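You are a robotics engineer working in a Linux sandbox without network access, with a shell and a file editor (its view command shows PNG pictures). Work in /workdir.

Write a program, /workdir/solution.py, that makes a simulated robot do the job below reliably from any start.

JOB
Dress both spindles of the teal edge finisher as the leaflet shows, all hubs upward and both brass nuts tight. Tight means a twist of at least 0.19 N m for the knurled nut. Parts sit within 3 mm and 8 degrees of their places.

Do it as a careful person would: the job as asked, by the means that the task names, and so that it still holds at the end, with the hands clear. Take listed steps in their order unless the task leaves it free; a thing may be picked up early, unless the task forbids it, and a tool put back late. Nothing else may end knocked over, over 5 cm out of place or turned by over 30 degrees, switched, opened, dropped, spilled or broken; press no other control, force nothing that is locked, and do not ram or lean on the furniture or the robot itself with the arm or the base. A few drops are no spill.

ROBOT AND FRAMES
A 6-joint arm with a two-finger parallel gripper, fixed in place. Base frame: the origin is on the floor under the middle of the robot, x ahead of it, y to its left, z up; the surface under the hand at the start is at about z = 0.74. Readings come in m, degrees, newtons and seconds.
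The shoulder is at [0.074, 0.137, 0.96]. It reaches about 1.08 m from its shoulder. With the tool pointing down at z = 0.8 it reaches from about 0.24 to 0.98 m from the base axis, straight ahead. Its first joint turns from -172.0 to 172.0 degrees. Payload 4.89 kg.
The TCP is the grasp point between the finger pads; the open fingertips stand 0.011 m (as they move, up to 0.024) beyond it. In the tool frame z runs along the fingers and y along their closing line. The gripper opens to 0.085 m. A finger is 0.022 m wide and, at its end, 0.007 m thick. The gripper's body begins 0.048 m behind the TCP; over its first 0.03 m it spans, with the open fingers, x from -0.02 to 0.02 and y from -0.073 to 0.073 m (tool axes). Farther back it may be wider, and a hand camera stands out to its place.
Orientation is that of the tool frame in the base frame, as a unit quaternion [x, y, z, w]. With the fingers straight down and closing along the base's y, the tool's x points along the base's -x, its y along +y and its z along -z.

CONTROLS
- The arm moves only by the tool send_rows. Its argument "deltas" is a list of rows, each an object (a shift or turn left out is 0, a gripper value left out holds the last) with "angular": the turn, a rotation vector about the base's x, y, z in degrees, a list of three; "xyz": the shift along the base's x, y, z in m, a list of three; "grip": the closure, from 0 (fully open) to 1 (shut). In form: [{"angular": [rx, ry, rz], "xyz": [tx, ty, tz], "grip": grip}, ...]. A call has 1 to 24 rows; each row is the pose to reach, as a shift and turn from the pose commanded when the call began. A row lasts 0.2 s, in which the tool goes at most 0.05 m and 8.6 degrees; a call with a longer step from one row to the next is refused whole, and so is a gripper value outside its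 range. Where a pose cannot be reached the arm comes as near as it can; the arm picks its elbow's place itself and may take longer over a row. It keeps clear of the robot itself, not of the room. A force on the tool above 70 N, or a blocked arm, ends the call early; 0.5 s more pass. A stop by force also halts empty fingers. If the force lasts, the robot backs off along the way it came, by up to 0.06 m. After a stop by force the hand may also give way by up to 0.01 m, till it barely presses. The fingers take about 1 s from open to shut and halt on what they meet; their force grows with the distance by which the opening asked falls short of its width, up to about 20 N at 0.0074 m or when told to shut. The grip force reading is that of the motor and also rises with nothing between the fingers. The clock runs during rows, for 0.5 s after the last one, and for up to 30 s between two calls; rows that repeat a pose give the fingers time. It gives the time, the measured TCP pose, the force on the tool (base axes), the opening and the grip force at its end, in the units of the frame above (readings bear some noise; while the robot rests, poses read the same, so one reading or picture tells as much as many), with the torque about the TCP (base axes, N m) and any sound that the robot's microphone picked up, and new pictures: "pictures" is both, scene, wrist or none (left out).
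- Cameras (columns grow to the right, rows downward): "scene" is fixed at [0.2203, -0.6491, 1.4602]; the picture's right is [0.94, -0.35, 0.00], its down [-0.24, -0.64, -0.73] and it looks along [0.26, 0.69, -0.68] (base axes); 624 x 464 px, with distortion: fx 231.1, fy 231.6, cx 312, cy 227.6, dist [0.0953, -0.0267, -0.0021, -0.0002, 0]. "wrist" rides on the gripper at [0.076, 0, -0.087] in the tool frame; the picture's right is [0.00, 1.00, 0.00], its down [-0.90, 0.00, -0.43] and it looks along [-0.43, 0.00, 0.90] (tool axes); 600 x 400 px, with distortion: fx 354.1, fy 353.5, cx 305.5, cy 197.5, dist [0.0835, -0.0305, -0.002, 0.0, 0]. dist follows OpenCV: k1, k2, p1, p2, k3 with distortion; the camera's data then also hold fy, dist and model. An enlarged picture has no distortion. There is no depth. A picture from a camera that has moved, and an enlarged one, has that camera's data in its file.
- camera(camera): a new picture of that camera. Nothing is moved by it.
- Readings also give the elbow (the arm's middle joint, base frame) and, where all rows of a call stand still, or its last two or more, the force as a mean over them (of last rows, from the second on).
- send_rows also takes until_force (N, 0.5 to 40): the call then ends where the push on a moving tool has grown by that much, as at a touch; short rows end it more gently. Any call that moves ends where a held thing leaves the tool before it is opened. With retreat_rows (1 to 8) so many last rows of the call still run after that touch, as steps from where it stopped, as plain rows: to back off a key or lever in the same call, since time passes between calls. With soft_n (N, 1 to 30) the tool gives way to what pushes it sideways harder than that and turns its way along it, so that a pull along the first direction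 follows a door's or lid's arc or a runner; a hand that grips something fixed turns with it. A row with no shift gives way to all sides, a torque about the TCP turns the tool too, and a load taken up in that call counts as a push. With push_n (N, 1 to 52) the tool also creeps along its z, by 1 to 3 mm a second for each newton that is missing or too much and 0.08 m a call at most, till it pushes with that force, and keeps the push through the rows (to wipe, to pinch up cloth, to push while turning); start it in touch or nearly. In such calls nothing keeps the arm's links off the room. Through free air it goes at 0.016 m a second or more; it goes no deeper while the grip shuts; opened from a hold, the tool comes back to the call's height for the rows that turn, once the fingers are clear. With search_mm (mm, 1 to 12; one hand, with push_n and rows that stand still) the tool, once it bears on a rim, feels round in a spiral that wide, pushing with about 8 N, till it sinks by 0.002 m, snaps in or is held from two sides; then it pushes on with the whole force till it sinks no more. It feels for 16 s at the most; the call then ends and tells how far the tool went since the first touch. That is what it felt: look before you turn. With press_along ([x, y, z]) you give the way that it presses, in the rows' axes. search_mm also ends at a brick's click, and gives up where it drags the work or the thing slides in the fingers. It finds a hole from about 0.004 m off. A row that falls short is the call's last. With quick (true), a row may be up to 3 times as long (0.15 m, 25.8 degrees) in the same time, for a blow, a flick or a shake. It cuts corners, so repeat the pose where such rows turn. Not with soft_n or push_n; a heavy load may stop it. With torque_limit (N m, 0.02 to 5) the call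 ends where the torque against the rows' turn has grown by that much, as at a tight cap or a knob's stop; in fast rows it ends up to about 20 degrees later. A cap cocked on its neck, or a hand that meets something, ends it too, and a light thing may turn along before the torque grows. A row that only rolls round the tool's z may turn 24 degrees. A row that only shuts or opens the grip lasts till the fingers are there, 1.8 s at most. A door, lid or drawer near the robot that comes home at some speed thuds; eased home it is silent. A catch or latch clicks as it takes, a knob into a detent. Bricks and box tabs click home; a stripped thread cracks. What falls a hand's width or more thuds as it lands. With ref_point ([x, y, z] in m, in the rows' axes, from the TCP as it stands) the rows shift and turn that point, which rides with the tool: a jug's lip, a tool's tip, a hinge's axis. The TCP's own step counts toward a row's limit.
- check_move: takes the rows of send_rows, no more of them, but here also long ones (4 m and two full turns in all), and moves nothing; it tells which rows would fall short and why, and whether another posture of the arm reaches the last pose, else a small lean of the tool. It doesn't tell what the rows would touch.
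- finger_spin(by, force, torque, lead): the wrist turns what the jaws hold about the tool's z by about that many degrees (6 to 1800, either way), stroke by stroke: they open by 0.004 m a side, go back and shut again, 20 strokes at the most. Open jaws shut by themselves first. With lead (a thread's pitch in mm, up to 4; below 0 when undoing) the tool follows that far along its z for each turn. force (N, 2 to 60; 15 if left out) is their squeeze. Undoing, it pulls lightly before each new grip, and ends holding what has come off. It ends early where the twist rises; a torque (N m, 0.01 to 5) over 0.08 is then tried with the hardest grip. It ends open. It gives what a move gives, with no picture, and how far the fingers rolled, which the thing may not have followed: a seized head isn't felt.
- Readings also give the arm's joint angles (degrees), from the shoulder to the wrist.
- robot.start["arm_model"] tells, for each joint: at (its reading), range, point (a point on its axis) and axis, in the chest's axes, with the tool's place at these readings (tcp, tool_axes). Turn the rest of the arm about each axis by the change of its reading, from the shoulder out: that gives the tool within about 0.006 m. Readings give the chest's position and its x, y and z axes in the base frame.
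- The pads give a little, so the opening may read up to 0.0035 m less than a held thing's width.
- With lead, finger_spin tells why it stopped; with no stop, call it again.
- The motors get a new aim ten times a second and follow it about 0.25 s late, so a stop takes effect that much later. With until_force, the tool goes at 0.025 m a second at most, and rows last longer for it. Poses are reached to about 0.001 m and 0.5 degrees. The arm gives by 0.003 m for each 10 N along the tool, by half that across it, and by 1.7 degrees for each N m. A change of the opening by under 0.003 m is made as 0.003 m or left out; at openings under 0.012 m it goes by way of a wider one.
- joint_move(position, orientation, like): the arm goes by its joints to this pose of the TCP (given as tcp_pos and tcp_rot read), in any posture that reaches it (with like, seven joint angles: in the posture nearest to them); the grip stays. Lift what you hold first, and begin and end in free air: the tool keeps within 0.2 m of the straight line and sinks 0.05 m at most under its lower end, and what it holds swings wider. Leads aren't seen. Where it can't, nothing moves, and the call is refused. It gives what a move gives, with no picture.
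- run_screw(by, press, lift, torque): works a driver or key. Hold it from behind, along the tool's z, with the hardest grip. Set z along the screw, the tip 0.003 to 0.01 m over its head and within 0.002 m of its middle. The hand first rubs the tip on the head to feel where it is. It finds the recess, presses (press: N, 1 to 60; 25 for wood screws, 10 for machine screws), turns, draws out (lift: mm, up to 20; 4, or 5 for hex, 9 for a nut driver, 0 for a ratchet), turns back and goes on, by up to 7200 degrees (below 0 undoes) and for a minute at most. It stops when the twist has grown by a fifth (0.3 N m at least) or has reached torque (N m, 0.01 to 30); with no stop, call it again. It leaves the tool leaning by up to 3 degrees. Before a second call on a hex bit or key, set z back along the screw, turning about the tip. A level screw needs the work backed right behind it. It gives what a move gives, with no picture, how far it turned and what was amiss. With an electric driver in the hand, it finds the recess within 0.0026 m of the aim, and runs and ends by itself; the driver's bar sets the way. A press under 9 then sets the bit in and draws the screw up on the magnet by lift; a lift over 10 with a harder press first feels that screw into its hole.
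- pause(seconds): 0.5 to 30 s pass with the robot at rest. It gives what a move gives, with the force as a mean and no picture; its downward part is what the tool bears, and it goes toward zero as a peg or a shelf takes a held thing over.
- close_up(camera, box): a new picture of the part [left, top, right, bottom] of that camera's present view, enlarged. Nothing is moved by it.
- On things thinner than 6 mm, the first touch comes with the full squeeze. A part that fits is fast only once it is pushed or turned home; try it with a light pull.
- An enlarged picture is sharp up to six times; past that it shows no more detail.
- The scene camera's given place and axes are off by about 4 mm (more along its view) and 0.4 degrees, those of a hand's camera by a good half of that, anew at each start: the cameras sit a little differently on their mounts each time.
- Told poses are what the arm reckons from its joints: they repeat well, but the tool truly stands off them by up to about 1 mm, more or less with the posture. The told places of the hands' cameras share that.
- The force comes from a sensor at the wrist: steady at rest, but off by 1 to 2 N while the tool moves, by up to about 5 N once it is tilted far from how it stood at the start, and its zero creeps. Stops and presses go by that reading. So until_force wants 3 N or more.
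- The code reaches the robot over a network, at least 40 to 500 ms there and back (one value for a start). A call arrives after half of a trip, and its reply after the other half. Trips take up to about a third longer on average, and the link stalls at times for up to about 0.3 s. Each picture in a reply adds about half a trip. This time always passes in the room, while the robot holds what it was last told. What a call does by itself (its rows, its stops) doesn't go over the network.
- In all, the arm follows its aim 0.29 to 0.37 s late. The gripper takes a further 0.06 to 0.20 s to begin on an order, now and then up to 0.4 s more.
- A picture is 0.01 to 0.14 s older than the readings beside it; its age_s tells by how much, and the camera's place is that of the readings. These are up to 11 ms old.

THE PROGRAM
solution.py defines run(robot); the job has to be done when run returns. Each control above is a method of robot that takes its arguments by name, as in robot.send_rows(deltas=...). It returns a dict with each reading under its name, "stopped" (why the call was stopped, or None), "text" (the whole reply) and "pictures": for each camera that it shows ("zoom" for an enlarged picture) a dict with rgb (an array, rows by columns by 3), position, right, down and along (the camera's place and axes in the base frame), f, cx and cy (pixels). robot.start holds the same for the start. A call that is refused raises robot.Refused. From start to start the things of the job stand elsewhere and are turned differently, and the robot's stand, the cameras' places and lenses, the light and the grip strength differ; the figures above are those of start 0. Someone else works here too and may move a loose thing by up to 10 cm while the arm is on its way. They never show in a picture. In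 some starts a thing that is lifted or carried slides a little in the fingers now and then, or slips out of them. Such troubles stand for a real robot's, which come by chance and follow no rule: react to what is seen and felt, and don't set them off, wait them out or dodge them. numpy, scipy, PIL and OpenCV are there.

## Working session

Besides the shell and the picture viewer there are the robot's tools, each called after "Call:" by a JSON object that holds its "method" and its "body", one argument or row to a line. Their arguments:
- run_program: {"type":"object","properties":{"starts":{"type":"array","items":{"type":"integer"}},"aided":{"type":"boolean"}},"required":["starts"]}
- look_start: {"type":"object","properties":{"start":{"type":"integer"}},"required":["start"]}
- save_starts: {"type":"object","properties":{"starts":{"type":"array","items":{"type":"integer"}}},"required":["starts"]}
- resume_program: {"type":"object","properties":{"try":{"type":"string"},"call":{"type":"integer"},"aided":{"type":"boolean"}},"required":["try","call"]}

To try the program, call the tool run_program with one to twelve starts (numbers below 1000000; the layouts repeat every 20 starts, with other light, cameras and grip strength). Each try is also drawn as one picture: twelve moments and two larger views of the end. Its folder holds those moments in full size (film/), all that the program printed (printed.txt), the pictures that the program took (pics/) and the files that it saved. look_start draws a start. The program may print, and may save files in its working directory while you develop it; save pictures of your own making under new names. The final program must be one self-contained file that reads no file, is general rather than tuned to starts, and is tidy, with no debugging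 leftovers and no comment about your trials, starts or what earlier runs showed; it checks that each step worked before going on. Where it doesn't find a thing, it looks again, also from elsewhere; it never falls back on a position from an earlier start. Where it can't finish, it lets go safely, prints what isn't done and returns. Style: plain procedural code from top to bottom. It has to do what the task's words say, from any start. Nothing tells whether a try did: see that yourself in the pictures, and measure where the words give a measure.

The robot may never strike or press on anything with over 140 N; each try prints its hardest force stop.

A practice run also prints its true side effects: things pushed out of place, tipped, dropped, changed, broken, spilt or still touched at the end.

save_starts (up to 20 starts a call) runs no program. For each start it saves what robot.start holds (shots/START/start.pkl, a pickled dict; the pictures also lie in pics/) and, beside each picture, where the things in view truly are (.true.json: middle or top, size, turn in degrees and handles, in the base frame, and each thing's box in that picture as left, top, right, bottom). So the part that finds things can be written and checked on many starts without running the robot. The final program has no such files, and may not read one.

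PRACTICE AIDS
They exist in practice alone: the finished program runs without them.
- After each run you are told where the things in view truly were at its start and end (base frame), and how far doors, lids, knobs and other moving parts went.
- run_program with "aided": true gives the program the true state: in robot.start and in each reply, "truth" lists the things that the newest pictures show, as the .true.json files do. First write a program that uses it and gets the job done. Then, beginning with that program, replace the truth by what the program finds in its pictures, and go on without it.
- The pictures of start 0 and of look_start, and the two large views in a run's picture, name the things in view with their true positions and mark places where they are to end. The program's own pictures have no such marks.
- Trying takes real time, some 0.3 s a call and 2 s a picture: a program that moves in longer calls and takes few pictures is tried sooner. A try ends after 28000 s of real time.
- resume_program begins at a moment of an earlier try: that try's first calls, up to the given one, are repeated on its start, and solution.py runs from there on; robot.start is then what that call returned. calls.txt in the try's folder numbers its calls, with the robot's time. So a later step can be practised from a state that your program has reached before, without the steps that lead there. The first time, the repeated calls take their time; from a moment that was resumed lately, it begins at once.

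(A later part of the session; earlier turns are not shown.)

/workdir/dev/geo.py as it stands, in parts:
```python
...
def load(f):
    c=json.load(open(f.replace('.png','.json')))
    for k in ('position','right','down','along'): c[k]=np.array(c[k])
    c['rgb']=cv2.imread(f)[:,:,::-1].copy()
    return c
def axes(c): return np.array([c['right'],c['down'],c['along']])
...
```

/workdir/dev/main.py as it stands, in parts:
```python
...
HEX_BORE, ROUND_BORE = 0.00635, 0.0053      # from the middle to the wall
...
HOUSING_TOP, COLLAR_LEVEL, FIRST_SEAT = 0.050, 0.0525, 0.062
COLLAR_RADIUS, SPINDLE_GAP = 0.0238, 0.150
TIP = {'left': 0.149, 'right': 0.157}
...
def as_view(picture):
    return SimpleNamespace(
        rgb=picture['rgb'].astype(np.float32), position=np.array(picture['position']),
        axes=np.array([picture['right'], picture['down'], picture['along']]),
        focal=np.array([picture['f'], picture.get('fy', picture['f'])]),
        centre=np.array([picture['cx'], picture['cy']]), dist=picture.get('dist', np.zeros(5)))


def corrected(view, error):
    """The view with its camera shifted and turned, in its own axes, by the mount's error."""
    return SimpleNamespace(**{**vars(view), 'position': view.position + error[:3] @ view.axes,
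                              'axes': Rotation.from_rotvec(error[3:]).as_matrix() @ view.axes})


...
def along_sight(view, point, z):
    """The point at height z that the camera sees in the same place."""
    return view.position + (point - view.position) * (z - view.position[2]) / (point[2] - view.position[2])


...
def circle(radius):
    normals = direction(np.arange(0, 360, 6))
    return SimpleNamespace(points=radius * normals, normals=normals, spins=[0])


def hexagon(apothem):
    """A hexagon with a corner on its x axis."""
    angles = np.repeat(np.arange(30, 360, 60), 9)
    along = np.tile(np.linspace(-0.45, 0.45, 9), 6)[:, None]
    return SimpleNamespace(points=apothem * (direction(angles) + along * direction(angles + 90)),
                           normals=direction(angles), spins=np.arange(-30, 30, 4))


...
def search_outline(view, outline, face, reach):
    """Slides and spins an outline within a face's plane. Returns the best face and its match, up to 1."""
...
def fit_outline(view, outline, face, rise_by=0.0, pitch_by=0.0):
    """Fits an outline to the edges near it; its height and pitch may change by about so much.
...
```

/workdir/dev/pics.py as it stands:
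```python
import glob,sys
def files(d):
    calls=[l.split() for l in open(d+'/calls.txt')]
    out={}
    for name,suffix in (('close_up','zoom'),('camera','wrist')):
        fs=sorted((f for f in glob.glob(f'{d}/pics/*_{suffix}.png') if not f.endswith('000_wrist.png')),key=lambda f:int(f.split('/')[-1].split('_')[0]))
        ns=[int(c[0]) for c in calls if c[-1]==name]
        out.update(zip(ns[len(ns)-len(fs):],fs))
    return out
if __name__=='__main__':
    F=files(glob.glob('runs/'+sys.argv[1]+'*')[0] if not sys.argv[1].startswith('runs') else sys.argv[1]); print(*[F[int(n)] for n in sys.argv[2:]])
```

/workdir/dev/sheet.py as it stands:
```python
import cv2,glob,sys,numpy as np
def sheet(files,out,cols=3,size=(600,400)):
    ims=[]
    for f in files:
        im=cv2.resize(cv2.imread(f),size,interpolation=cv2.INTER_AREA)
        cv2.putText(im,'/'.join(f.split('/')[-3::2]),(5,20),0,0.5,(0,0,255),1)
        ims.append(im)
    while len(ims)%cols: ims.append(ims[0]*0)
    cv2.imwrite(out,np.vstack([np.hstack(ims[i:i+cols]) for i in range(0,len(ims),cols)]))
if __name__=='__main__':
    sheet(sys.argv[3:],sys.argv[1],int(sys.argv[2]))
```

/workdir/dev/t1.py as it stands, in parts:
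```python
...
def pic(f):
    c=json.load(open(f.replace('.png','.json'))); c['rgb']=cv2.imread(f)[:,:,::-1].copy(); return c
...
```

View /workdir/dev/a.png

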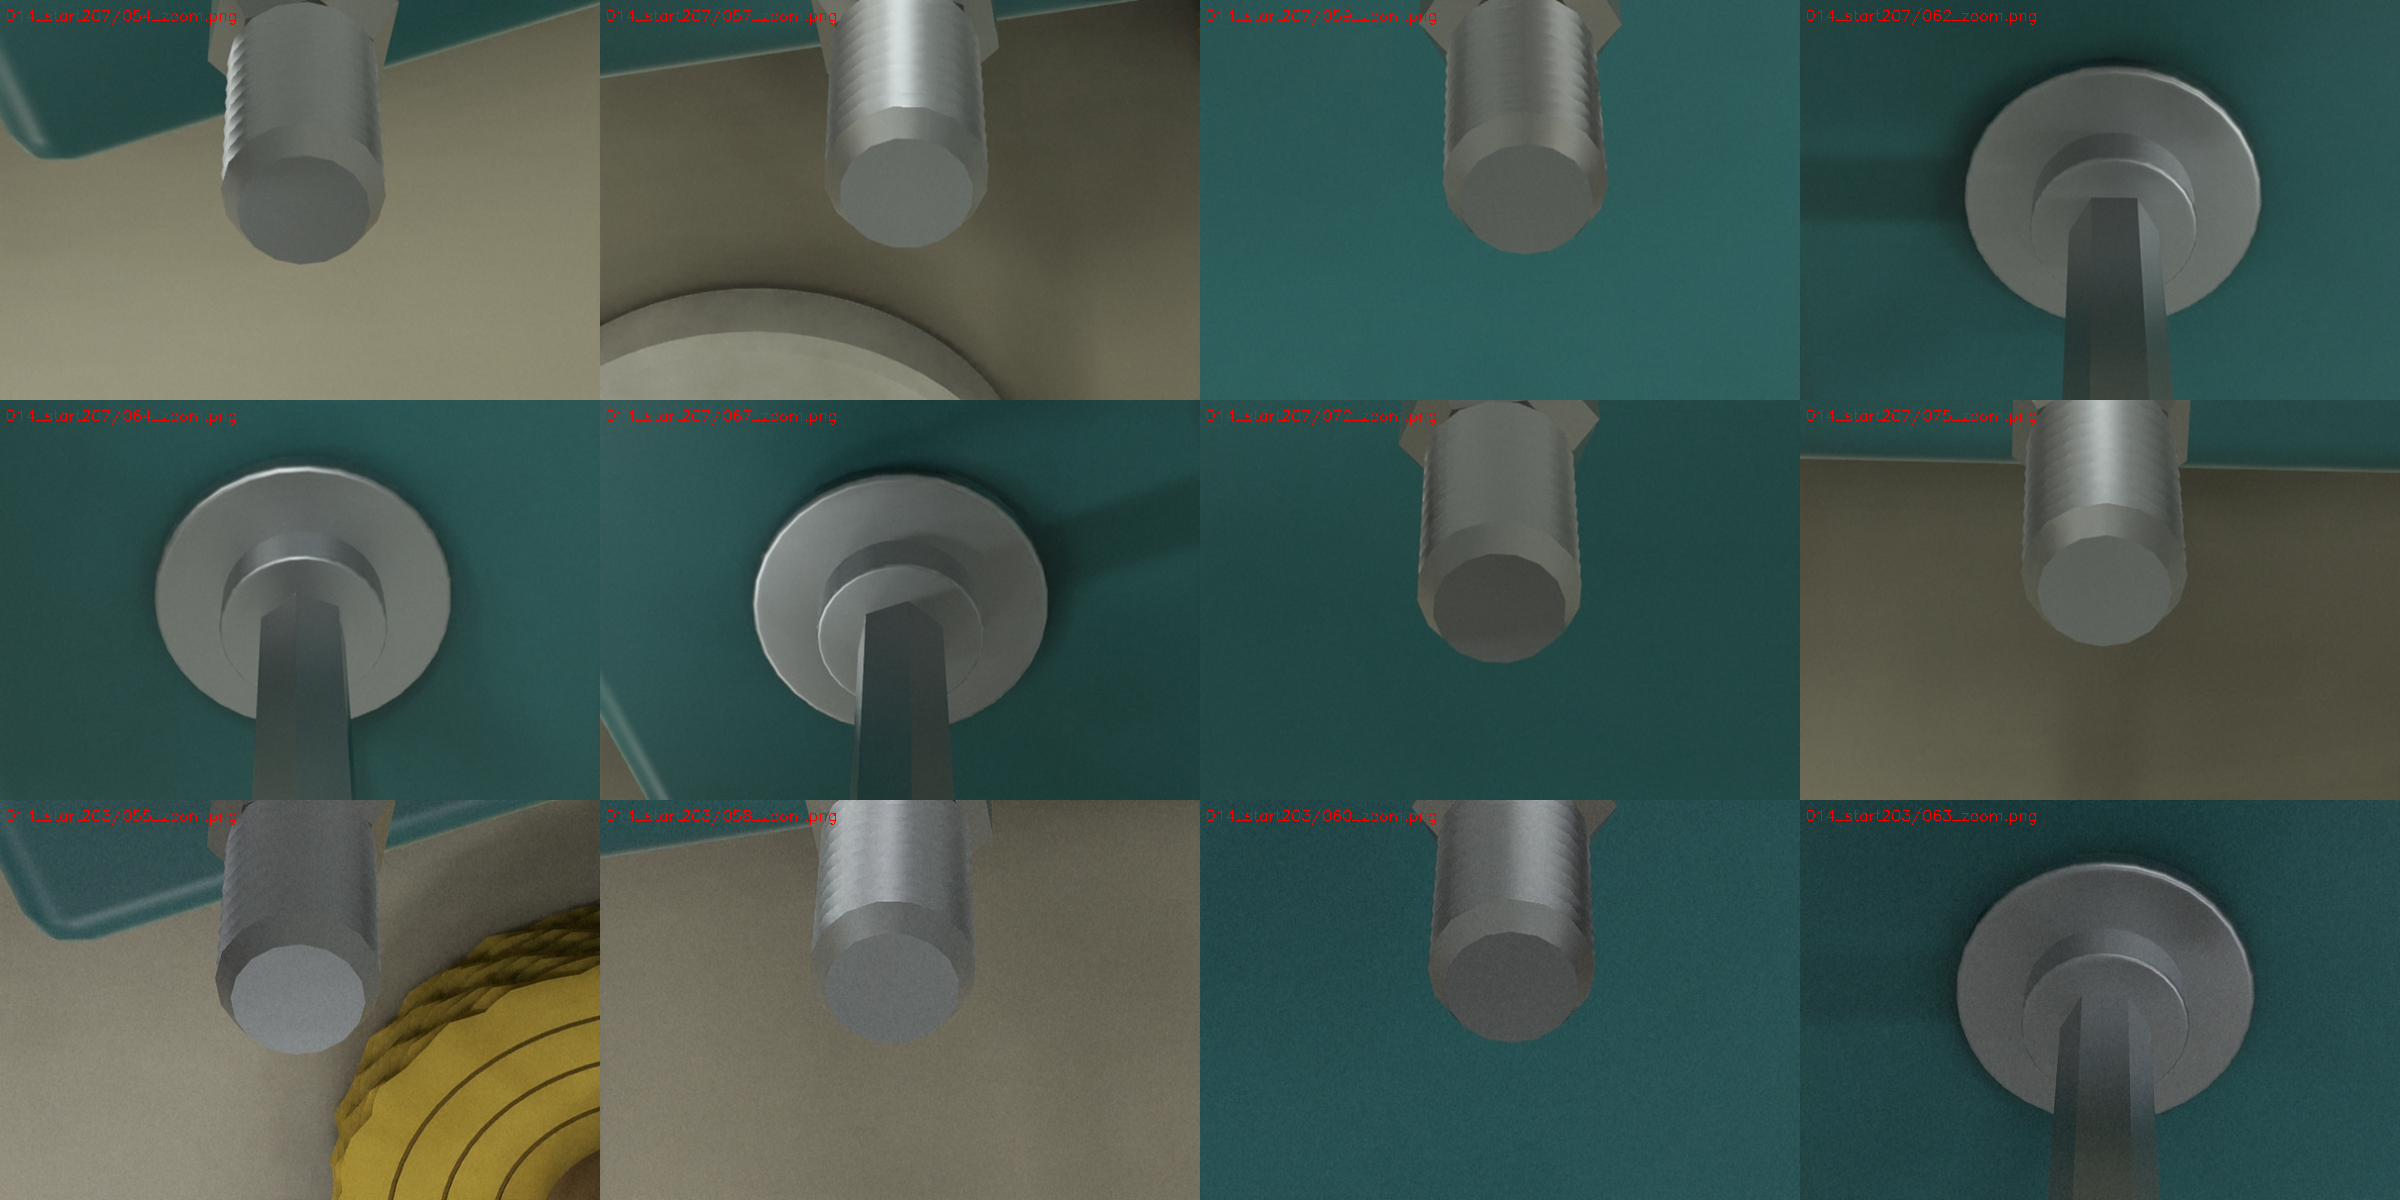

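```bash
cd /workdir && cat > dev/t3.py <<'EOF'
import sys,glob,json,time,pickle,re; sys.path.insert(0,'dev')
from main import *
from t1 import pic
from pics import files
np.set_printoptions(precision=2,suppress=True,linewidth=170)
TIPR=0.00395
data={}
for d in sorted(glob.glob('runs/014_*')):
    job=pickle.load(open(d+'/job.pkl','rb')); err=job['camera_error']; F=files(d); T=job['table']; obs=[]
    def add(tag,n,which,outline,centre,reach):
        raw=as_view(pic(F[n])); v=corrected(raw,err)
        f,m=search_outline(v,outline,np.r_[centre,0,0,0],reach)
        f,s=fit_outline(v,outline,f,rise_by=0.005)
        local=(f[:3]-v.position)@v.axes.T
        raw.rgb=None
        obs.append(dict(tag=tag,which=which,view=raw,local=local,z=centre[2],m=m,s=s,dz=f[2]-centre[2]))
    for k,n in enumerate(range(26,41,2)):
        side='left' if k<4 else 'right'; add('far',n,side,circle(COLLAR_RADIUS),np.r_[job['spindles'][side],T+COLLAR_LEVEL],0.004)
    for l in open(d+'/printed.txt'):
        if l.startswith('VIEW'):
            _,tag,which,turn,n,*face=l.split(); n=int(n)
            if tag=='tip': add(tag,n,which,circle(TIPR),np.r_[job['spindles'][which],T+TIP[which]],0.003)
            elif tag=='low': add(tag,n,which,circle(COLLAR_RADIUS),np.r_[job['spindles'][which],T+COLLAR_LEVEL],0.003)
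            else: add(tag,n,which,hexagon(HEX_BORE),np.array(face[:3],float),0.003)
    data[d]=(job,obs)
    print(d,T,err*1000)
    for tag in ('far','low','tip','hover','near'):
        o=[x for x in obs if x['tag']==tag]
        print(' ',tag,'dz',np.array([x['dz'] for x in o])*1000,'m',np.array([x['m'] for x in o]).min().round(2),'s',np.array([x['s'] for x in o]))
pickle.dump(data,open('dev/cal.pkl','wb'))
EOF
python3 dev/t3.py
```

```text
runs/014_start200 0.7393285714285714 [ 0.8  -0.38 -1.21  0.71 -1.32  1.54]
  far dz [-1.09  0.04  0.28 -0.01 -0.04  0.42 -0.23 -1.24] m 0.86 s [0.85 0.88 0.98 0.92 0.92 0.97 0.92 0.92]
  low dz [-0.04  0.15  0.3   0.17  0.39  0.29] m 0.85 s [0.93 0.97 0.92 0.9  0.95 0.85]
  tip dz [-0.44 -0.59 -0.37 -0.14 -0.52 -0.25] m 0.78 s [0.98 0.92 0.9  0.9  0.93 0.82]
  hover dz [-0.64 -0.61 -0.23] m 0.89 s [1. 1. 1.]
  near dz [-0.66 -0.63 -0.53 20.56 19.66 19.78 -0.85 -0.55 -0.62] m 0.06 s [1.   1.   1.   0.69 0.63 0.7  1.   1.   1.  ]
runs/014_start202 0.7393642857142857 [-0.61 -1.36  1.86 -3.12 -1.75  0.79]
  far dz [-1.06 -0.03  0.38  0.03 -0.05  0.62 -0.21 -1.27] m 0.87 s [0.92 0.87 0.9  0.93 0.92 0.93 0.87 0.92]
  low dz [0.61 0.75 0.26 0.73 0.86 0.47] m 0.86 s [0.88 0.93 0.88 0.93 0.97 0.9 ]
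  tip dz [0.1  0.18 0.18 0.11 0.06 0.25] m 0.79 s [0.93 0.87 0.88 0.9  0.93 0.85]
  hover dz [0.26 0.39 0.82] m 0.89 s [1. 1. 1.]
  near dz [-0.02 -0.08  0.03 -0.11 -0.06 -0.11  0.06  0.1  -0.07] m 0.99 s [1. 1. 1. 1. 1. 1. 1. 1. 1.]
runs/014_start203 0.7396 [ 0.95 -2.03 -0.2   1.81 -3.78 -0.34]
  far dz [-1.11  0.2   0.49  0.03  0.54  0.63  0.17 -0.59] m 0.83 s [0.88 0.87 0.97 0.95 0.92 0.95 0.85 0.9 ]
  low dz [0.67 0.59 0.27 0.45 0.43 0.21] m 0.84 s [0.92 0.97 0.87 0.95 0.97 0.88]
  tip dz [ 0.13  0.09  0.09 -0.23  0.13  0.07] m 0.76 s [0.93 0.78 0.82 0.93 0.78 0.83]
  hover dz [-0.46 -0.45 -0.15] m 0.82 s [1.   1.   0.98]
  near dz [-0.33 -0.3  -0.29 -0.54 -0.37 -0.53 -0.14 -0.14 -0.41] m 0.98 s [1. 1. 1. 1. 1. 1. 1. 1. 1.]
runs/014_start204 0.7391 [-0.95 -1.    4.05  4.17  0.95  1.67]
  far dz [-1.34  0.26  0.65 -0.26 -0.21  0.71  0.26 -1.16] m 0.85 s [0.92 0.93 0.98 0.93 0.9  0.98 0.92 0.9 ]
  low dz [0.3  0.53 0.63 0.61 0.35 0.61] m 0.86 s [0.88 0.95 0.87 0.9  0.97 0.93]
  tip dz [-0.03 -0.    0.01  0.33 -0.15 -0.14] m 0.75 s [0.92 0.93 0.85 0.88 0.93 0.88]
  hover dz [-1.34 -1.06 -1.58] m 0.9 s [1. 1. 1.]
  near dz [-0.46 -0.38 -0.43 -0.45 -0.59 -0.53 -0.75 -0.67 -0.32] m 0.98 s [1.   1.   0.98 1.   1.   1.   1.   1.   1.  ]
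runs/014_start205 0.7393000000000001 [-0.98 -3.7  -7.85 14.32 -2.37  2.41]
  far dz [ 0.05  1.96  3.4   1.79  1.63  3.55  2.   -0.08] m 0.8 s [0.9  0.92 1.   0.93 0.93 0.97 0.87 0.88]
  low dz [2.45 2.27 2.6  2.78 2.59 2.47] m 0.71 s [0.75 0.9  0.83 0.82 0.92 0.87]
  tip dz [1.93 1.63 2.19 2.04 1.87 1.86] m 0.75 s [0.88 0.97 0.77 0.82 0.85 0.87]
  hover dz [1.94 2.   2.11] m 0.82 s [1. 1. 1.]
  near dz [ 1.72  1.75  1.66  1.51  1.82  1.66 21.15 20.56 19.99] m 0.08 s [1.   1.   1.   1.   0.96 1.   0.67 0.63 0.65]
runs/014_start207 0.7394000000000001 [-0.7   0.05  1.03 -0.88  2.73 -2.39]
  far dz [-0.7  -0.36  0.31 -0.55 -0.17 -0.14 -0.28 -0.83] m 0.84 s [0.92 0.93 1.   0.95 0.92 1.   0.87 0.9 ]
  low dz [-0.14 -0.02 -0.3  -0.21 -0.01 -0.15] m 0.85 s [0.95 0.93 0.88 0.92 0.97 0.87]
  tip dz [-1.22 -0.63 -0.9  -0.81 -0.74 -0.77] m 0.64 s [0.85 0.92 0.9  0.9  0.92 0.87]
  hover dz [-1.4  -0.92 -1.69] m 0.85 s [1. 1. 1.]
  near dz [-1.   -1.18 -1.25 -1.07 -1.38 -1.44 -0.98 -1.32 -1.16] m 0.98 s [1. 1. 1. 1. 1. 1. 1. 1. 1.]
```

```bash
cd /workdir && cat > dev/t4.py <<'EOF'
import sys,glob,json,time,pickle,re; sys.path.insert(0,'dev')
from main import *
np.set_printoptions(precision=2,suppress=True,linewidth=170)
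data=pickle.load(open('dev/cal.pkl','rb'))
def solve(job,obs,use,tipscale=1.0):
    def misfit(u):
        e=[u[:3]/0.002,u[3:6]/0.003]
        for k,o in enumerate(obs):
            w=use(k,o)
            if not w: continue
            v=corrected(o['view'],u[:6]); p=np.r_[u[6:8] if o['which']=='left' else u[8:10],o['z']]
            loc=(p-v.position)@v.axes.T; seen=o['local']*(tipscale if o['tag']=='tip' else 1); r=np.linalg.norm(loc)
            e.append((loc/r-seen/np.linalg.norm(seen))*r/w[0]); e.append([(r-np.linalg.norm(seen))/w[1]])
        return np.concatenate(e)
    s=least_squares(misfit,np.r_[np.zeros(6),job['spindles']['left'],job['spindles']['right']],x_scale=0.001)
    return s.x,s.fun
def evaluate(x,obs):
    out=[]
    for kind in {o['which'] for o in obs if o['tag']=='near'}:
        os_=[o for o in obs if o['tag']=='near' and o['which']==kind]
        if os_[0]['m']<0.5: continue
        P=[];Q=[];D=[]
        for o in os_:
            v=corrected(o['view'],x[:6]); p=v.position+o['local']@v.axes; P.append(p); Q.append(along_sight(v,p,o['z'])); a=v.axes[2,:2]/np.linalg.norm(v.axes[2,:2]); D.append(a)
        h=[o for o in obs if o['tag']=='hover' and o['which']==kind][0]; v=corrected(h['view'],x[:6]); hp=along_sight(v,v.position+h['local']@v.axes,h['z'])
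        r=[]
        for X in (P,Q):
            A=np.vstack([np.c_[np.eye(2),np.array([[a[0],-a[1]],[a[1],a[0]]])] for a in D]); b=np.concatenate([p[:2] for p in X])
            s=np.linalg.lstsq(A,b,rcond=None)[0]; r+=list(s[2:])
        out.append(np.r_[r,np.mean([p[2] for p in P])-os_[0]['z'],hp[:2]-s[:2]]*1000)
    return np.array(out)
V={'old':lambda k,o:(0.00015,1) if o['tag']=='far' else None,
 'far+scale':lambda k,o:(0.00015,0.001) if o['tag']=='far' else None,
 'tip only':lambda k,o:(0.00015,0.0003) if o['tag']=='tip' else None,
 'tip+far':lambda k,o:(0.00015,0.0003) if o['tag']=='tip' else (0.0003,0.002) if o['tag']=='far' else None,
 'tip+top':lambda k,o:(0.00015,0.0003) if o['tag']=='tip' else (0.0003,0.002) if k in(0,7) else None,
 'tip+top+mid':lambda k,o:(0.00015,0.0003) if o['tag']=='tip' else (0.0003,0.002) if k in(0,7,2,5) else None,
 'low+far':lambda k,o:(0.00015,0.0005) if o['tag']=='low' else (0.0003,0.002) if o['tag']=='far' else None,
}
for name,use in V.items():
    print(name,'| free along, across | fixed along, across | dz | hover-near xy'); R=[]
    for d,(job,obs) in data.items():
        x,fun=solve(job,obs,use,1.003); e=evaluate(x,obs); R.append(e)
        if name in('tip+far','tip+top'): print('   ',d[-3:],e.mean(0),x[:6]*1000,'res',abs(fun[6:]).max().round(1),np.round(x[6:]*1000,1), np.linalg.norm(x[6:8]-x[8:]).round(5))
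    R=np.vstack(R); print('  mean',R.mean(0),'sd',R.std(0))
EOF
python3 dev/t4.py
```

```text
old | free along, across | fixed along, across | dz | hover-near xy
  mean [-0.33 -0.08 -0.7  -0.08 -0.49 -0.28 -0.03] sd [0.29 0.27 0.2  0.26 0.4  0.2  0.2 ]
far+scale | free along, across | fixed along, across | dz | hover-near xy
  mean [-0.32 -0.08 -0.65 -0.08 -0.44 -0.28 -0.03] sd [0.24 0.27 0.2  0.26 0.36 0.2  0.2 ]
tip only | free along, across | fixed along, across | dz | hover-near xy
  mean [ 0.06 -0.05  0.04 -0.05 -0.03  0.14  0.03] sd [0.13 0.07 0.09 0.07 0.13 0.32 0.25]
tip+far | free along, across | fixed along, across | dz | hover-near xy
    200 [-0.03 -0.05 -0.01 -0.04  0.01 -0.4  -0.15] [ 0.65  0.65 -1.71 -2.44 -1.63  1.03] res 1.1 [717.2 125.4 717.3 -24.7] 0.15007
    202 [-0.05 -0.09  0.04 -0.09  0.12 -0.17  0.  ] [ 0.25 -0.82  1.79 -5.02  1.89 -0.08] res 1.1 [717.4  75.1 717.5 -74.8] 0.14995
    203 [-0.01 -0.06 -0.09 -0.07 -0.11 -0.39 -0.06] [ 1.55 -0.97 -0.25 -1.77 -1.33 -0.91] res 1.7 [ 767.4   25.1  767.4 -125. ] 0.15008
    204 [ 0.28 -0.08  0.11 -0.07 -0.24 -0.36 -0.27] [-0.72  0.56  4.05 -1.16  1.59  1.36] res 1.4 [716.9  75.3 717.1 -74.8] 0.15001
    205 [-0.07  0.11 -0.02  0.09  0.05 -0.4   0.15] [-0.14  0.88 -5.26 -2.12  0.46  0.91] res 2.1 [766.8  75.2 766.7 -74.6] 0.14988
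    207 [ 0.11 -0.06  0.02 -0.06 -0.11 -0.17 -0.08] [-1.38  0.6  -0.06 -2.56  0.31 -1.45] res 1.9 [ 817.6   25.1  817.5 -124.7] 0.1498
  mean [ 0.05 -0.05  0.01 -0.05 -0.06 -0.3  -0.08] sd [0.14 0.08 0.09 0.07 0.14 0.15 0.16]
tip+top | free along, across | fixed along, across | dz | hover-near xy
    200 [-0.02 -0.06  0.03 -0.06  0.05 -0.14 -0.18] [ 0.81  0.54 -1.71 -1.35 -0.42 -0.08] res 1.1 [717.2 125.4 717.2 -24.7] 0.1501
    202 [-0.06 -0.1   0.05 -0.1   0.14 -0.11  0.01] [ 0.13 -0.87  1.78 -4.63  1.22  0.98] res 0.9 [717.4  75.1 717.4 -74.9] 0.14997
    203 [ 0.   -0.06 -0.06 -0.07 -0.08 -0.24 -0.03] [ 1.51 -1.05 -0.25 -0.97 -1.54 -0.66] res 1.5 [ 767.4   25.1  767.3 -125. ] 0.15011
    204 [ 0.31 -0.06  0.15 -0.05 -0.22 -0.13 -0.17] [-0.71  0.44  4.07  0.08  1.53  0.91] res 1.3 [716.9  75.3 717.1 -74.8] 0.15007
    205 [-0.03  0.09  0.02  0.08  0.06 -0.2   0.07] [-0.07  0.8  -5.23 -1.17  1.09  0.73] res 1.6 [766.9  75.2 766.8 -74.7] 0.14989
    207 [ 0.07 -0.08  0.02 -0.08 -0.05 -0.09 -0.13] [-1.46  0.52 -0.11 -2.06  0.08 -0.35] res 1.4 [ 817.5   25.   817.4 -124.7] 0.14969
  mean [ 0.05 -0.05  0.03 -0.05 -0.03 -0.15 -0.07] sd [0.14 0.07 0.09 0.07 0.14 0.12 0.13]
tip+top+mid | free along, across | fixed along, across | dz | hover-near xy
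  mean [ 0.06 -0.05  0.02 -0.06 -0.05 -0.26 -0.1 ] sd [0.14 0.07 0.09 0.07 0.14 0.12 0.14]
low+far | free along, across | fixed along, across | dz | hover-near xy
  mean [-0.07 -0.01 -0.64 -0.02 -0.76 -0.3  -0.04] sd [0.14 0.14 0.08 0.14 0.2  0.17 0.18]
```

```bash
cd /workdir && for d in 013_start201 013_start208; do grep -v "search (\|truth" runs/$d/printed.txt | sed -n '/===== nut left/,$p' | cut -c1-330 | head -42; done
```

```text
===== nut left t 396.5 call 208
  [210] t=400.1 p=[0.5192, -0.4997, 0.964] F=[-0.1, 0.2, 0.5] T=[-0.03, -0.01, -0.01] w=0.0846 g=0.1  
  [212] fit_outline () -> ([0.522, -0.4996, 0.7555, 0.0, 0.0, 0.0], 1.0000)
  [212] find_part (nut) -> ({kind=nut, xy=[0.522, -0.4996], floor=0.7395, score=0.8963}, [0.522, -0.4996, 0.7555, 0.0, 0.0, 0.0])
  [212] plan_grasp () -> [0.522, -0.4996, 0.7662, -47.2377, 0.0]
  [214] t=403.6 p=[0.5203, -0.4992, 0.9642] F=[0.1, 0.6, 0.4] T=[-0.08, 0.02, -0.01] w=0.0456 g=0.1  
  [215] t=409.1 p=[0.5206, -0.4998, 0.846] F=[-0.2, 0.5, 0.8] T=[-0.08, -0.04, 0.0] w=0.0456 g=0.0  
  [216] t=413.3 p=[0.5204, -0.5001, 0.7659] F=[-0.7, -0.6, 1.1] T=[0.1, -0.12, -0.02] w=0.0456 g=0.0  
  [217] fit_outline () -> ([0.5219, -0.4999, 0.7555, 0.0, 0.0, 0.0], 1.0000)
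  [219] t=415.9 p=[0.5212, -0.4992, 0.766] F=[-0.4, -0.2, 1.0] T=[0.08, -0.05, -0.01] w=0.0335 g=20.2  
  [222] fit_outline () -> ([0.6163, -0.0756, 0.9521, -7.663, 0.104, 0.0], 1.0000)
  [222] measure_held () -> [0.6163, -0.0756, 0.9521, -7.663, 0.104, 0.0]
  [224] t=427.8 p=[0.6159, -0.0748, 0.9099] F=[0.4, -0.3, 1.2] T=[-0.02, 0.05, -0.01] w=0.0335 g=21.4 stopped in row 21: TOUCH 
  [225] t=429.4 p=[0.6159, -0.0748, 0.9098] F=[0.4, 0.1, 1.2] T=[-0.02, 0.06, -0.02] w=0.0464 g=0.0  
  [227] spin t: 499.4 | tcp_pos: [0.6174, -0.0753, 0.9051] | contact_force: [0.4, 0.6, 0.7] | mean force: [0.38, 0.19, 0.76] | wrist_torque: [-0.09, 0.06, -0.02] | gripper_width: 0.0511 | grasp_force: 0.0 | fingers rolled: 1070.0 | strokes: 7
  [228] spin t: 565.6 | tcp_pos: [0.6172, -0.0752, 0.9027] | contact_force: [-0.9, 0.0, 0.1] | mean force: [-0.79, 0.23, -0.08] | wrist_torque: [0.0, -0.13, -0.02] | gripper_width: 0.0511 | grasp_force: 0.1 | fingers rolled: 890.0 | strokes: 6
  [229] spin t: 647.0 | tcp_pos: [0.6175, -0.0749, 0.9018] | contact_force: [-0.9, 0.0, 0.5] | mean force: [-0.97, 0.02, 0.74] | wrist_torque: [0.0, -0.14, -0.04] | gripper_width: 0.0511 | grasp_force: 0.1 | fingers rolled: 683.0 | strokes: 8
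  [230] spin t: 713.6 | tcp_pos: [0.618, -0.0748, 0.9003] | contact_force: [-0.7, 0.2, 0.0] | mean force: [-0.47, 0.11, 0.31] | wrist_torque: [-0.04, -0.09, -0.02] | gripper_width: 0.0511 | grasp_force: 0.0 | fingers rolled: 760.0 | strokes: 5
  [231] spin t: 782.3 | tcp_pos: [0.6167, -0.0744, 0.9014] | contact_force: [-0.5, 0.0, -0.1] | mean force: [-0.4, 0.09, -0.25] | wrist_torque: [0.0, -0.08, -0.04] | gripper_width: 0.0511 | grasp_force: 0.1 | fingers rolled: 402.0 | strokes: 7 | stopped: the twist at the wrist rose to the torque asked for
  [234] t=788.4 p=[0.5871, -0.0703, 0.9634] F=[-0.6, 0.7, 0.2] T=[-0.1, -0.09, -0.03] w=0.085 g=0.1  
  [235] height_on_spindle (nut, left) -> 0.8735
===== nut right t 788.4 call 235
  [237] t=792.0 p=[0.3644, 0.1068, 0.9638] F=[-0.6, -0.2, -0.2] T=[0.03, -0.1, -0.03] w=0.085 g=0.1  
  [239] fit_outline () -> ([0.3622, 0.1088, 0.7555, 0.0, 0.0, 0.0], 1.0000)
  [239] find_part (nut) -> ({kind=nut, xy=[0.3622, 0.1088], floor=0.7395, score=0.8930}, [0.3622, 0.1088, 0.7555, 0.0, 0.0, 0.0])
  [239] plan_grasp () -> [0.3622, 0.1088, 0.7662, 19.811, 0.0]
  [241] t=795.5 p=[0.362, 0.1091, 0.9641] F=[-1.2, -0.2, 0.1] T=[0.02, -0.19, -0.03] w=0.046 g=0.0  
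  [242] t=801.1 p=[0.3618, 0.1087, 0.845] F=[-0.5, 0.7, 0.4] T=[-0.12, -0.06, -0.03] w=0.046 g=0.0  
  [243] t=805.2 p=[0.3621, 0.109, 0.7657] F=[-0.5, 0.7, 0.3] T=[-0.12, -0.06, -0.03] w=0.046 g=0.1  
  [244] fit_outline () -> ([0.3618, 0.1081, 0.7555, 0.0, 0.0, 0.0], 0.9500)
  [246] t=807.9 p=[0.3613, 0.1082, 0.7658] F=[-0.9, 0.8, 1.0] T=[-0.11, -0.12, -0.03] w=0.0339 g=20.9  
  [249] fit_outline () -> ([0.6186, -0.226, 0.9525, -21.9819, -0.1604, 0.0], 1.0000)
  [249] measure_held () -> [0.6186, -0.226, 0.9525, -21.9819, -0.1604, 0.0]
  [251] t=819.1 p=[0.6155, -0.2245, 0.9175] F=[-1.1, 0.7, 1.2] T=[-0.21, -0.2, -0.03] w=0.0339 g=20.9 stopped in row 18: TOUCH 
  [252] t=820.5 p=[0.6155, -0.2245, 0.9175] F=[-0.9, 1.2, 0.8] T=[-0.2, -0.14, -0.03] w=0.0472 g=0.1  
  [254] spin t: 890.0 | tcp_pos: [0.6172, -0.2249, 0.9143] | contact_force: [-0.8, -0.3, 1.3] | mean force: [-0.64, -0.29, 0.7] | wrist_torque: [0.03, -0.14, -0.02] | gripper_width: 0.0511 | grasp_force: 0.0 | fingers rolled: 1060.0 | strokes: 7
  [255] spin t: 956.6 | tcp_pos: [0.6186, -0.2246, 0.9109] | contact_force: [0.3, 0.5, 0.9] | mean force: [-0.1, 0.35, 0.68] | wrist_torque: [-0.09, 0.05, -0.04] | gripper_width: 0.0511 | grasp_force: 0.0 | fingers rolled: 900.0 | strokes: 6
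  [256] spin t: 1019.8 | tcp_pos: [0.6171, -0.2252, 0.9104] | contact_force: [-1.0, 0.3, -0.2] | mean force: [-0.51, 0.17, -0.01] | wrist_torque: [-0.04, -0.15, -0.03] | gripper_width: 0.0511 | grasp_force: 0.0 | fingers rolled: 730.0 | strokes: 6
  [257] spin t: 1087.1 | tcp_pos: [0.617, -0.2255, 0.9108] | contact_force: [-0.5, -0.1, 0.5] | mean force: [-0.57, -0.24, 0.4] | wrist_torque: [0.01, -0.08, -0.03] | gripper_width: 0.0515 | grasp_force: 0.2 | fingers rolled: 387.0 | strokes: 7 | stopped: it turns too hard, or the strokes slip, at about 0.27 N m
  [258] spin t: 1120.5 | tcp_pos: [0.617, -0.2253, 0.9107] | contact_force: [-0.8, 0.1, 0.1] | mean force: [-0.81, 0.36, 0.2] | wrist_torque: [0.0, -0.12, -0.03] | gripper_width: 0.0511 | grasp_force: 0.0 | fingers rolled: 126.0 | strokes: 4 | stopped: the twist at the wrist rose to the torque asked for
  [261] t=1126.0 p=[0.5893, -0.2136, 0.9643] F=[-0.2, -0.7, 0.3] T=[0.12, -0.05, -0.04] w=0.085 g=0.1  
  [262] height_on_spindle (nut, right) -> 0.8815
===== nut left t 461.8 call 243
  [245] t=464.3 p=[0.7032, -0.252, 0.9645] F=[-0.3, 0.5, 0.2] T=[-0.08, -0.04, 0.02] w=0.0852 g=0.0  
  [247] fit_outline () -> ([0.7053, -0.2511, 0.7558, 0.0, 0.0, 0.0], 1.0000)
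  [247] find_part (nut) -> ({kind=nut, xy=[0.7053, -0.2511], floor=0.7398, score=0.8904}, [0.7053, -0.2511, 0.7558, 0.0, 0.0, 0.0])
  [247] plan_grasp () -> [0.7053, -0.2511, 0.7664, -11.2645, 0.0]
  [249] t=467.8 p=[0.7046, -0.2503, 0.9648] F=[-0.4, -0.1, 0.2] T=[0.0, -0.05, 0.03] w=0.046 g=0.0  
  [250] t=473.3 p=[0.7041, -0.2507, 0.846] F=[-0.2, -0.4, 0.7] T=[0.04, -0.01, 0.03] w=0.046 g=0.2  
  [251] t=477.4 p=[0.7043, -0.2505, 0.7664] F=[-0.1, -0.2, 0.7] T=[0.0, 0.0, 0.03] w=0.046 g=0.1  
  [252] fit_outline () -> ([0.7049, -0.2512, 0.7558, 0.0, 0.0, 0.0], 0.5667)
Trying again: the nut is not between the fingers
  [253] t=478.9 p=[0.7043, -0.2505, 0.7664] F=[-0.1, -0.2, 0.8] T=[0.02, 0.0, 0.03] w=0.0592 g=0.0  
  [256] t=484.0 p=[0.7038, -0.2502, 0.9648] F=[-0.2, 0.1, 0.1] T=[-0.02, -0.03, 0.01] w=0.0852 g=0.1  
  [258] fit_outline () -> ([0.7049, -0.251, 0.7558, 0.0, 0.0, 0.0], 1.0000)
  [258] find_part (nut) -> ({kind=nut, xy=[0.7049, -0.251], floor=0.7398, score=0.8904}, [0.7049, -0.251, 0.7558, 0.0, 0.0, 0.0])
  [258] plan_grasp () -> [0.7049, -0.251, 0.7664, -11.2689, 0.0]
  [260] t=487.5 p=[0.7038, -0.2501, 0.9647] F=[0.1, 0.2, 0.3] T=[-0.04, 0.02, 0.02] w=0.046 g=0.0  
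  [261] t=493.1 p=[0.704, -0.2502, 0.8458] F=[0.0, -0.1, 0.5] T=[0.01, 0.0, 0.02] w=0.046 g=0.1  
  [262] t=497.1 p=[0.7033, -0.2503, 0.7668] F=[-0.2, 0.2, 0.5] T=[-0.03, -0.02, 0.04] w=0.046 g=0.0  
  [263] fit_outline () -> ([0.7048, -0.2511, 0.7558, 0.0, 0.0, 0.0], 0.5833)
Trying again: the nut is not between the fingers
  [264] t=498.6 p=[0.7033, -0.2503, 0.7669] F=[-0.3, 0.1, 0.3] T=[-0.03, -0.04, 0.03] w=0.0592 g=0.0  
  [267] t=503.7 p=[0.7035, -0.2502, 0.9654] F=[-0.3, 0.2, -0.1] T=[-0.03, -0.04, 0.02] w=0.0852 g=0.0  
  [269] fit_outline () -> ([0.7053, -0.2513, 0.7558, 0.0, 0.0, 0.0], 1.0000)
  [269] find_part (nut) -> ({kind=nut, xy=[0.7053, -0.2513], floor=0.7398, score=0.8904}, [0.7053, -0.2513, 0.7558, 0.0, 0.0, 0.0])
  [269] plan_grasp () -> [0.7053, -0.2513, 0.7664, -11.2761, 0.0]
  [271] t=507.2 p=[0.7041, -0.2512, 0.965] F=[-0.2, 0.2, 0.0] T=[-0.05, -0.02, 0.01] w=0.046 g=0.1  
  [272] t=512.7 p=[0.7042, -0.2508, 0.8458] F=[0.1, 0.0, 0.3] T=[-0.01, 0.02, 0.02] w=0.046 g=0.1  
  [273] t=516.8 p=[0.7042, -0.2506, 0.7666] F=[-0.2, -0.1, 0.6] T=[0.0, -0.02, 0.03] w=0.046 g=0.1  
  [274] fit_outline () -> ([0.7047, -0.2513, 0.7558, 0.0, 0.0, 0.0], 0.6000)
Trying again: the nut is not between the fingers
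  [275] t=518.3 p=[0.7042, -0.2506, 0.7666] F=[-0.2, 0.0, 0.6] T=[-0.01, -0.01, 0.03] w=0.0592 g=0.0  
  [278] t=523.6 p=[0.7037, -0.2503, 0.9653] F=[-0.4, 0.1, -0.4] T=[-0.03, -0.05, 0.0] w=0.0852 g=0.0  
  [280] fit_outline () -> ([0.7053, -0.2512, 0.7558, 0.0, 0.0, 0.0], 1.0000)
  [280] find_part (nut) -> ({kind=nut, xy=[0.7053, -0.2512], floor=0.7398, score=0.8904}, [0.7053, -0.2512, 0.7558, 0.0, 0.0, 0.0])
  [280] plan_grasp () -> [0.7053, -0.2512, 0.7664, -11.2705, 0.0]
  [282] t=527.1 p=[0.7037, -0.2503, 0.9653] F=[-0.3, -0.2, 0.0] T=[0.03, -0.04, 0.01] w=0.046 g=0.0  
  [283] t=532.6 p=[0.7042, -0.2504, 0.8463] F=[-0.3, 0.1, 0.2] T=[-0.03, -0.05, 0.03] w=0.046 g=0.1  
  [284] t=536.7 p=[0.7045, -0.2504, 0.767] F=[-0.2, 0.4, 0.6] T=[-0.08, -0.02, 0.03] w=0.046 g=0.0  
  [285] fit_outline () -> ([0.7049, -0.251, 0.7558, 0.0, 0.0, 0.0], 0.6000)
Trying again: the nut is not between the fingers
  [286] t=537.9 p=[0.7045, -0.2504, 0.7671] F=[-0.1, 0.2, 0.5] T=[-0.04, -0.02, 0.03] w=0.0592 g=0.0  
  [289] t=543.0 p=[0.7039, -0.2503, 0.9649] F=[-0.1, 0.2, -0.1] T=[-0.02, -0.02, 0.02] w=0.0852 g=0.0  
```

```bash
cd /workdir && for d in 013_start200 013_start208; do grep  " spin t" runs/$d/printed.txt | cut -c1-330 ; done; grep -h "spin" runs/00[89]*/printed.txt runs/010*/printed.txt | cut -c1-400 | head; python3 dev/sheet.py dev/a.png 3 $(python3 dev/pics.py 013_start208 252) $(python3 dev/pics.py 013_start201 217 222 212 235 262)
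```

```text
  [256] spin t: 553.9 | tcp_pos: [0.7167, 0.125, 0.9057] | contact_force: [0.1, -0.2, 0.2] | mean force: [0.09, 0.06, 0.08] | wrist_torque: [0.02, 0.01, 0.0] | gripper_width: 0.0511 | grasp_force: 0.0 | fingers rolled: 1060.0 | strokes: 7
  [257] spin t: 618.5 | tcp_pos: [0.7171, 0.1252, 0.9034] | contact_force: [0.4, 0.3, 0.5] | mean force: [0.23, 0.19, 0.36] | wrist_torque: [-0.04, 0.06, 0.01] | gripper_width: 0.0511 | grasp_force: 0.0 | fingers rolled: 900.0 | strokes: 6
  [258] spin t: 654.3 | tcp_pos: [0.7167, 0.1251, 0.9032] | contact_force: [0.2, 0.0, 0.2] | mean force: [0.22, 0.04, 0.09] | wrist_torque: [0.01, 0.03, 0.0] | gripper_width: 0.0511 | grasp_force: 0.0 | fingers rolled: 182.0 | strokes: 4 | stopped: the twist at the wrist rose to the torque asked for
  [328] spin t: 681.9 | tcp_pos: [0.8171, -0.0252, 0.9062] | contact_force: [-0.2, -0.5, 0.5] | mean force: [-0.3, -0.28, 0.38] | wrist_torque: [0.06, -0.02, 0.0] | gripper_width: 0.0508 | grasp_force: 0.0 | fingers rolled: 1060.0 | strokes: 7
  [329] spin t: 747.7 | tcp_pos: [0.8173, -0.0247, 0.9026] | contact_force: [-0.4, -0.1, 0.3] | mean force: [-0.37, -0.27, 0.29] | wrist_torque: [0.01, -0.05, 0.02] | gripper_width: 0.0508 | grasp_force: 0.1 | fingers rolled: 900.0 | strokes: 6
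  [330] spin t: 783.6 | tcp_pos: [0.8175, -0.0248, 0.9021] | contact_force: [-0.3, 0.0, 0.2] | mean force: [-0.39, -0.02, 0.33] | wrist_torque: [0.0, -0.05, 0.02] | gripper_width: 0.0508 | grasp_force: 0.1 | fingers rolled: 181.0 | strokes: 4 | stopped: the twist at the wrist rose to the torque asked for
  [353] spin t: 886.9 | tcp_pos: [0.8174, -0.175, 0.9144] | contact_force: [-0.3, 0.1, -0.1] | mean force: [-0.31, 0.11, 0.08] | wrist_torque: [-0.02, -0.02, 0.03] | gripper_width: 0.0508 | grasp_force: 0.1 | fingers rolled: 1060.0 | strokes: 7
  [354] spin t: 952.7 | tcp_pos: [0.8169, -0.1753, 0.911] | contact_force: [-0.2, 0.3, 0.2] | mean force: [-0.29, 0.21, 0.0] | wrist_torque: [-0.05, -0.01, 0.02] | gripper_width: 0.0508 | grasp_force: 0.1 | fingers rolled: 900.0 | strokes: 6
  [355] spin t: 989.0 | tcp_pos: [0.8173, -0.1752, 0.911] | contact_force: [-0.2, -0.1, 0.2] | mean force: [-0.37, -0.04, 0.16] | wrist_torque: [0.0, -0.02, 0.02] | gripper_width: 0.0508 | grasp_force: 0.1 | fingers rolled: 181.0 | strokes: 4 | stopped: the twist at the wrist rose to the torque asked for
```

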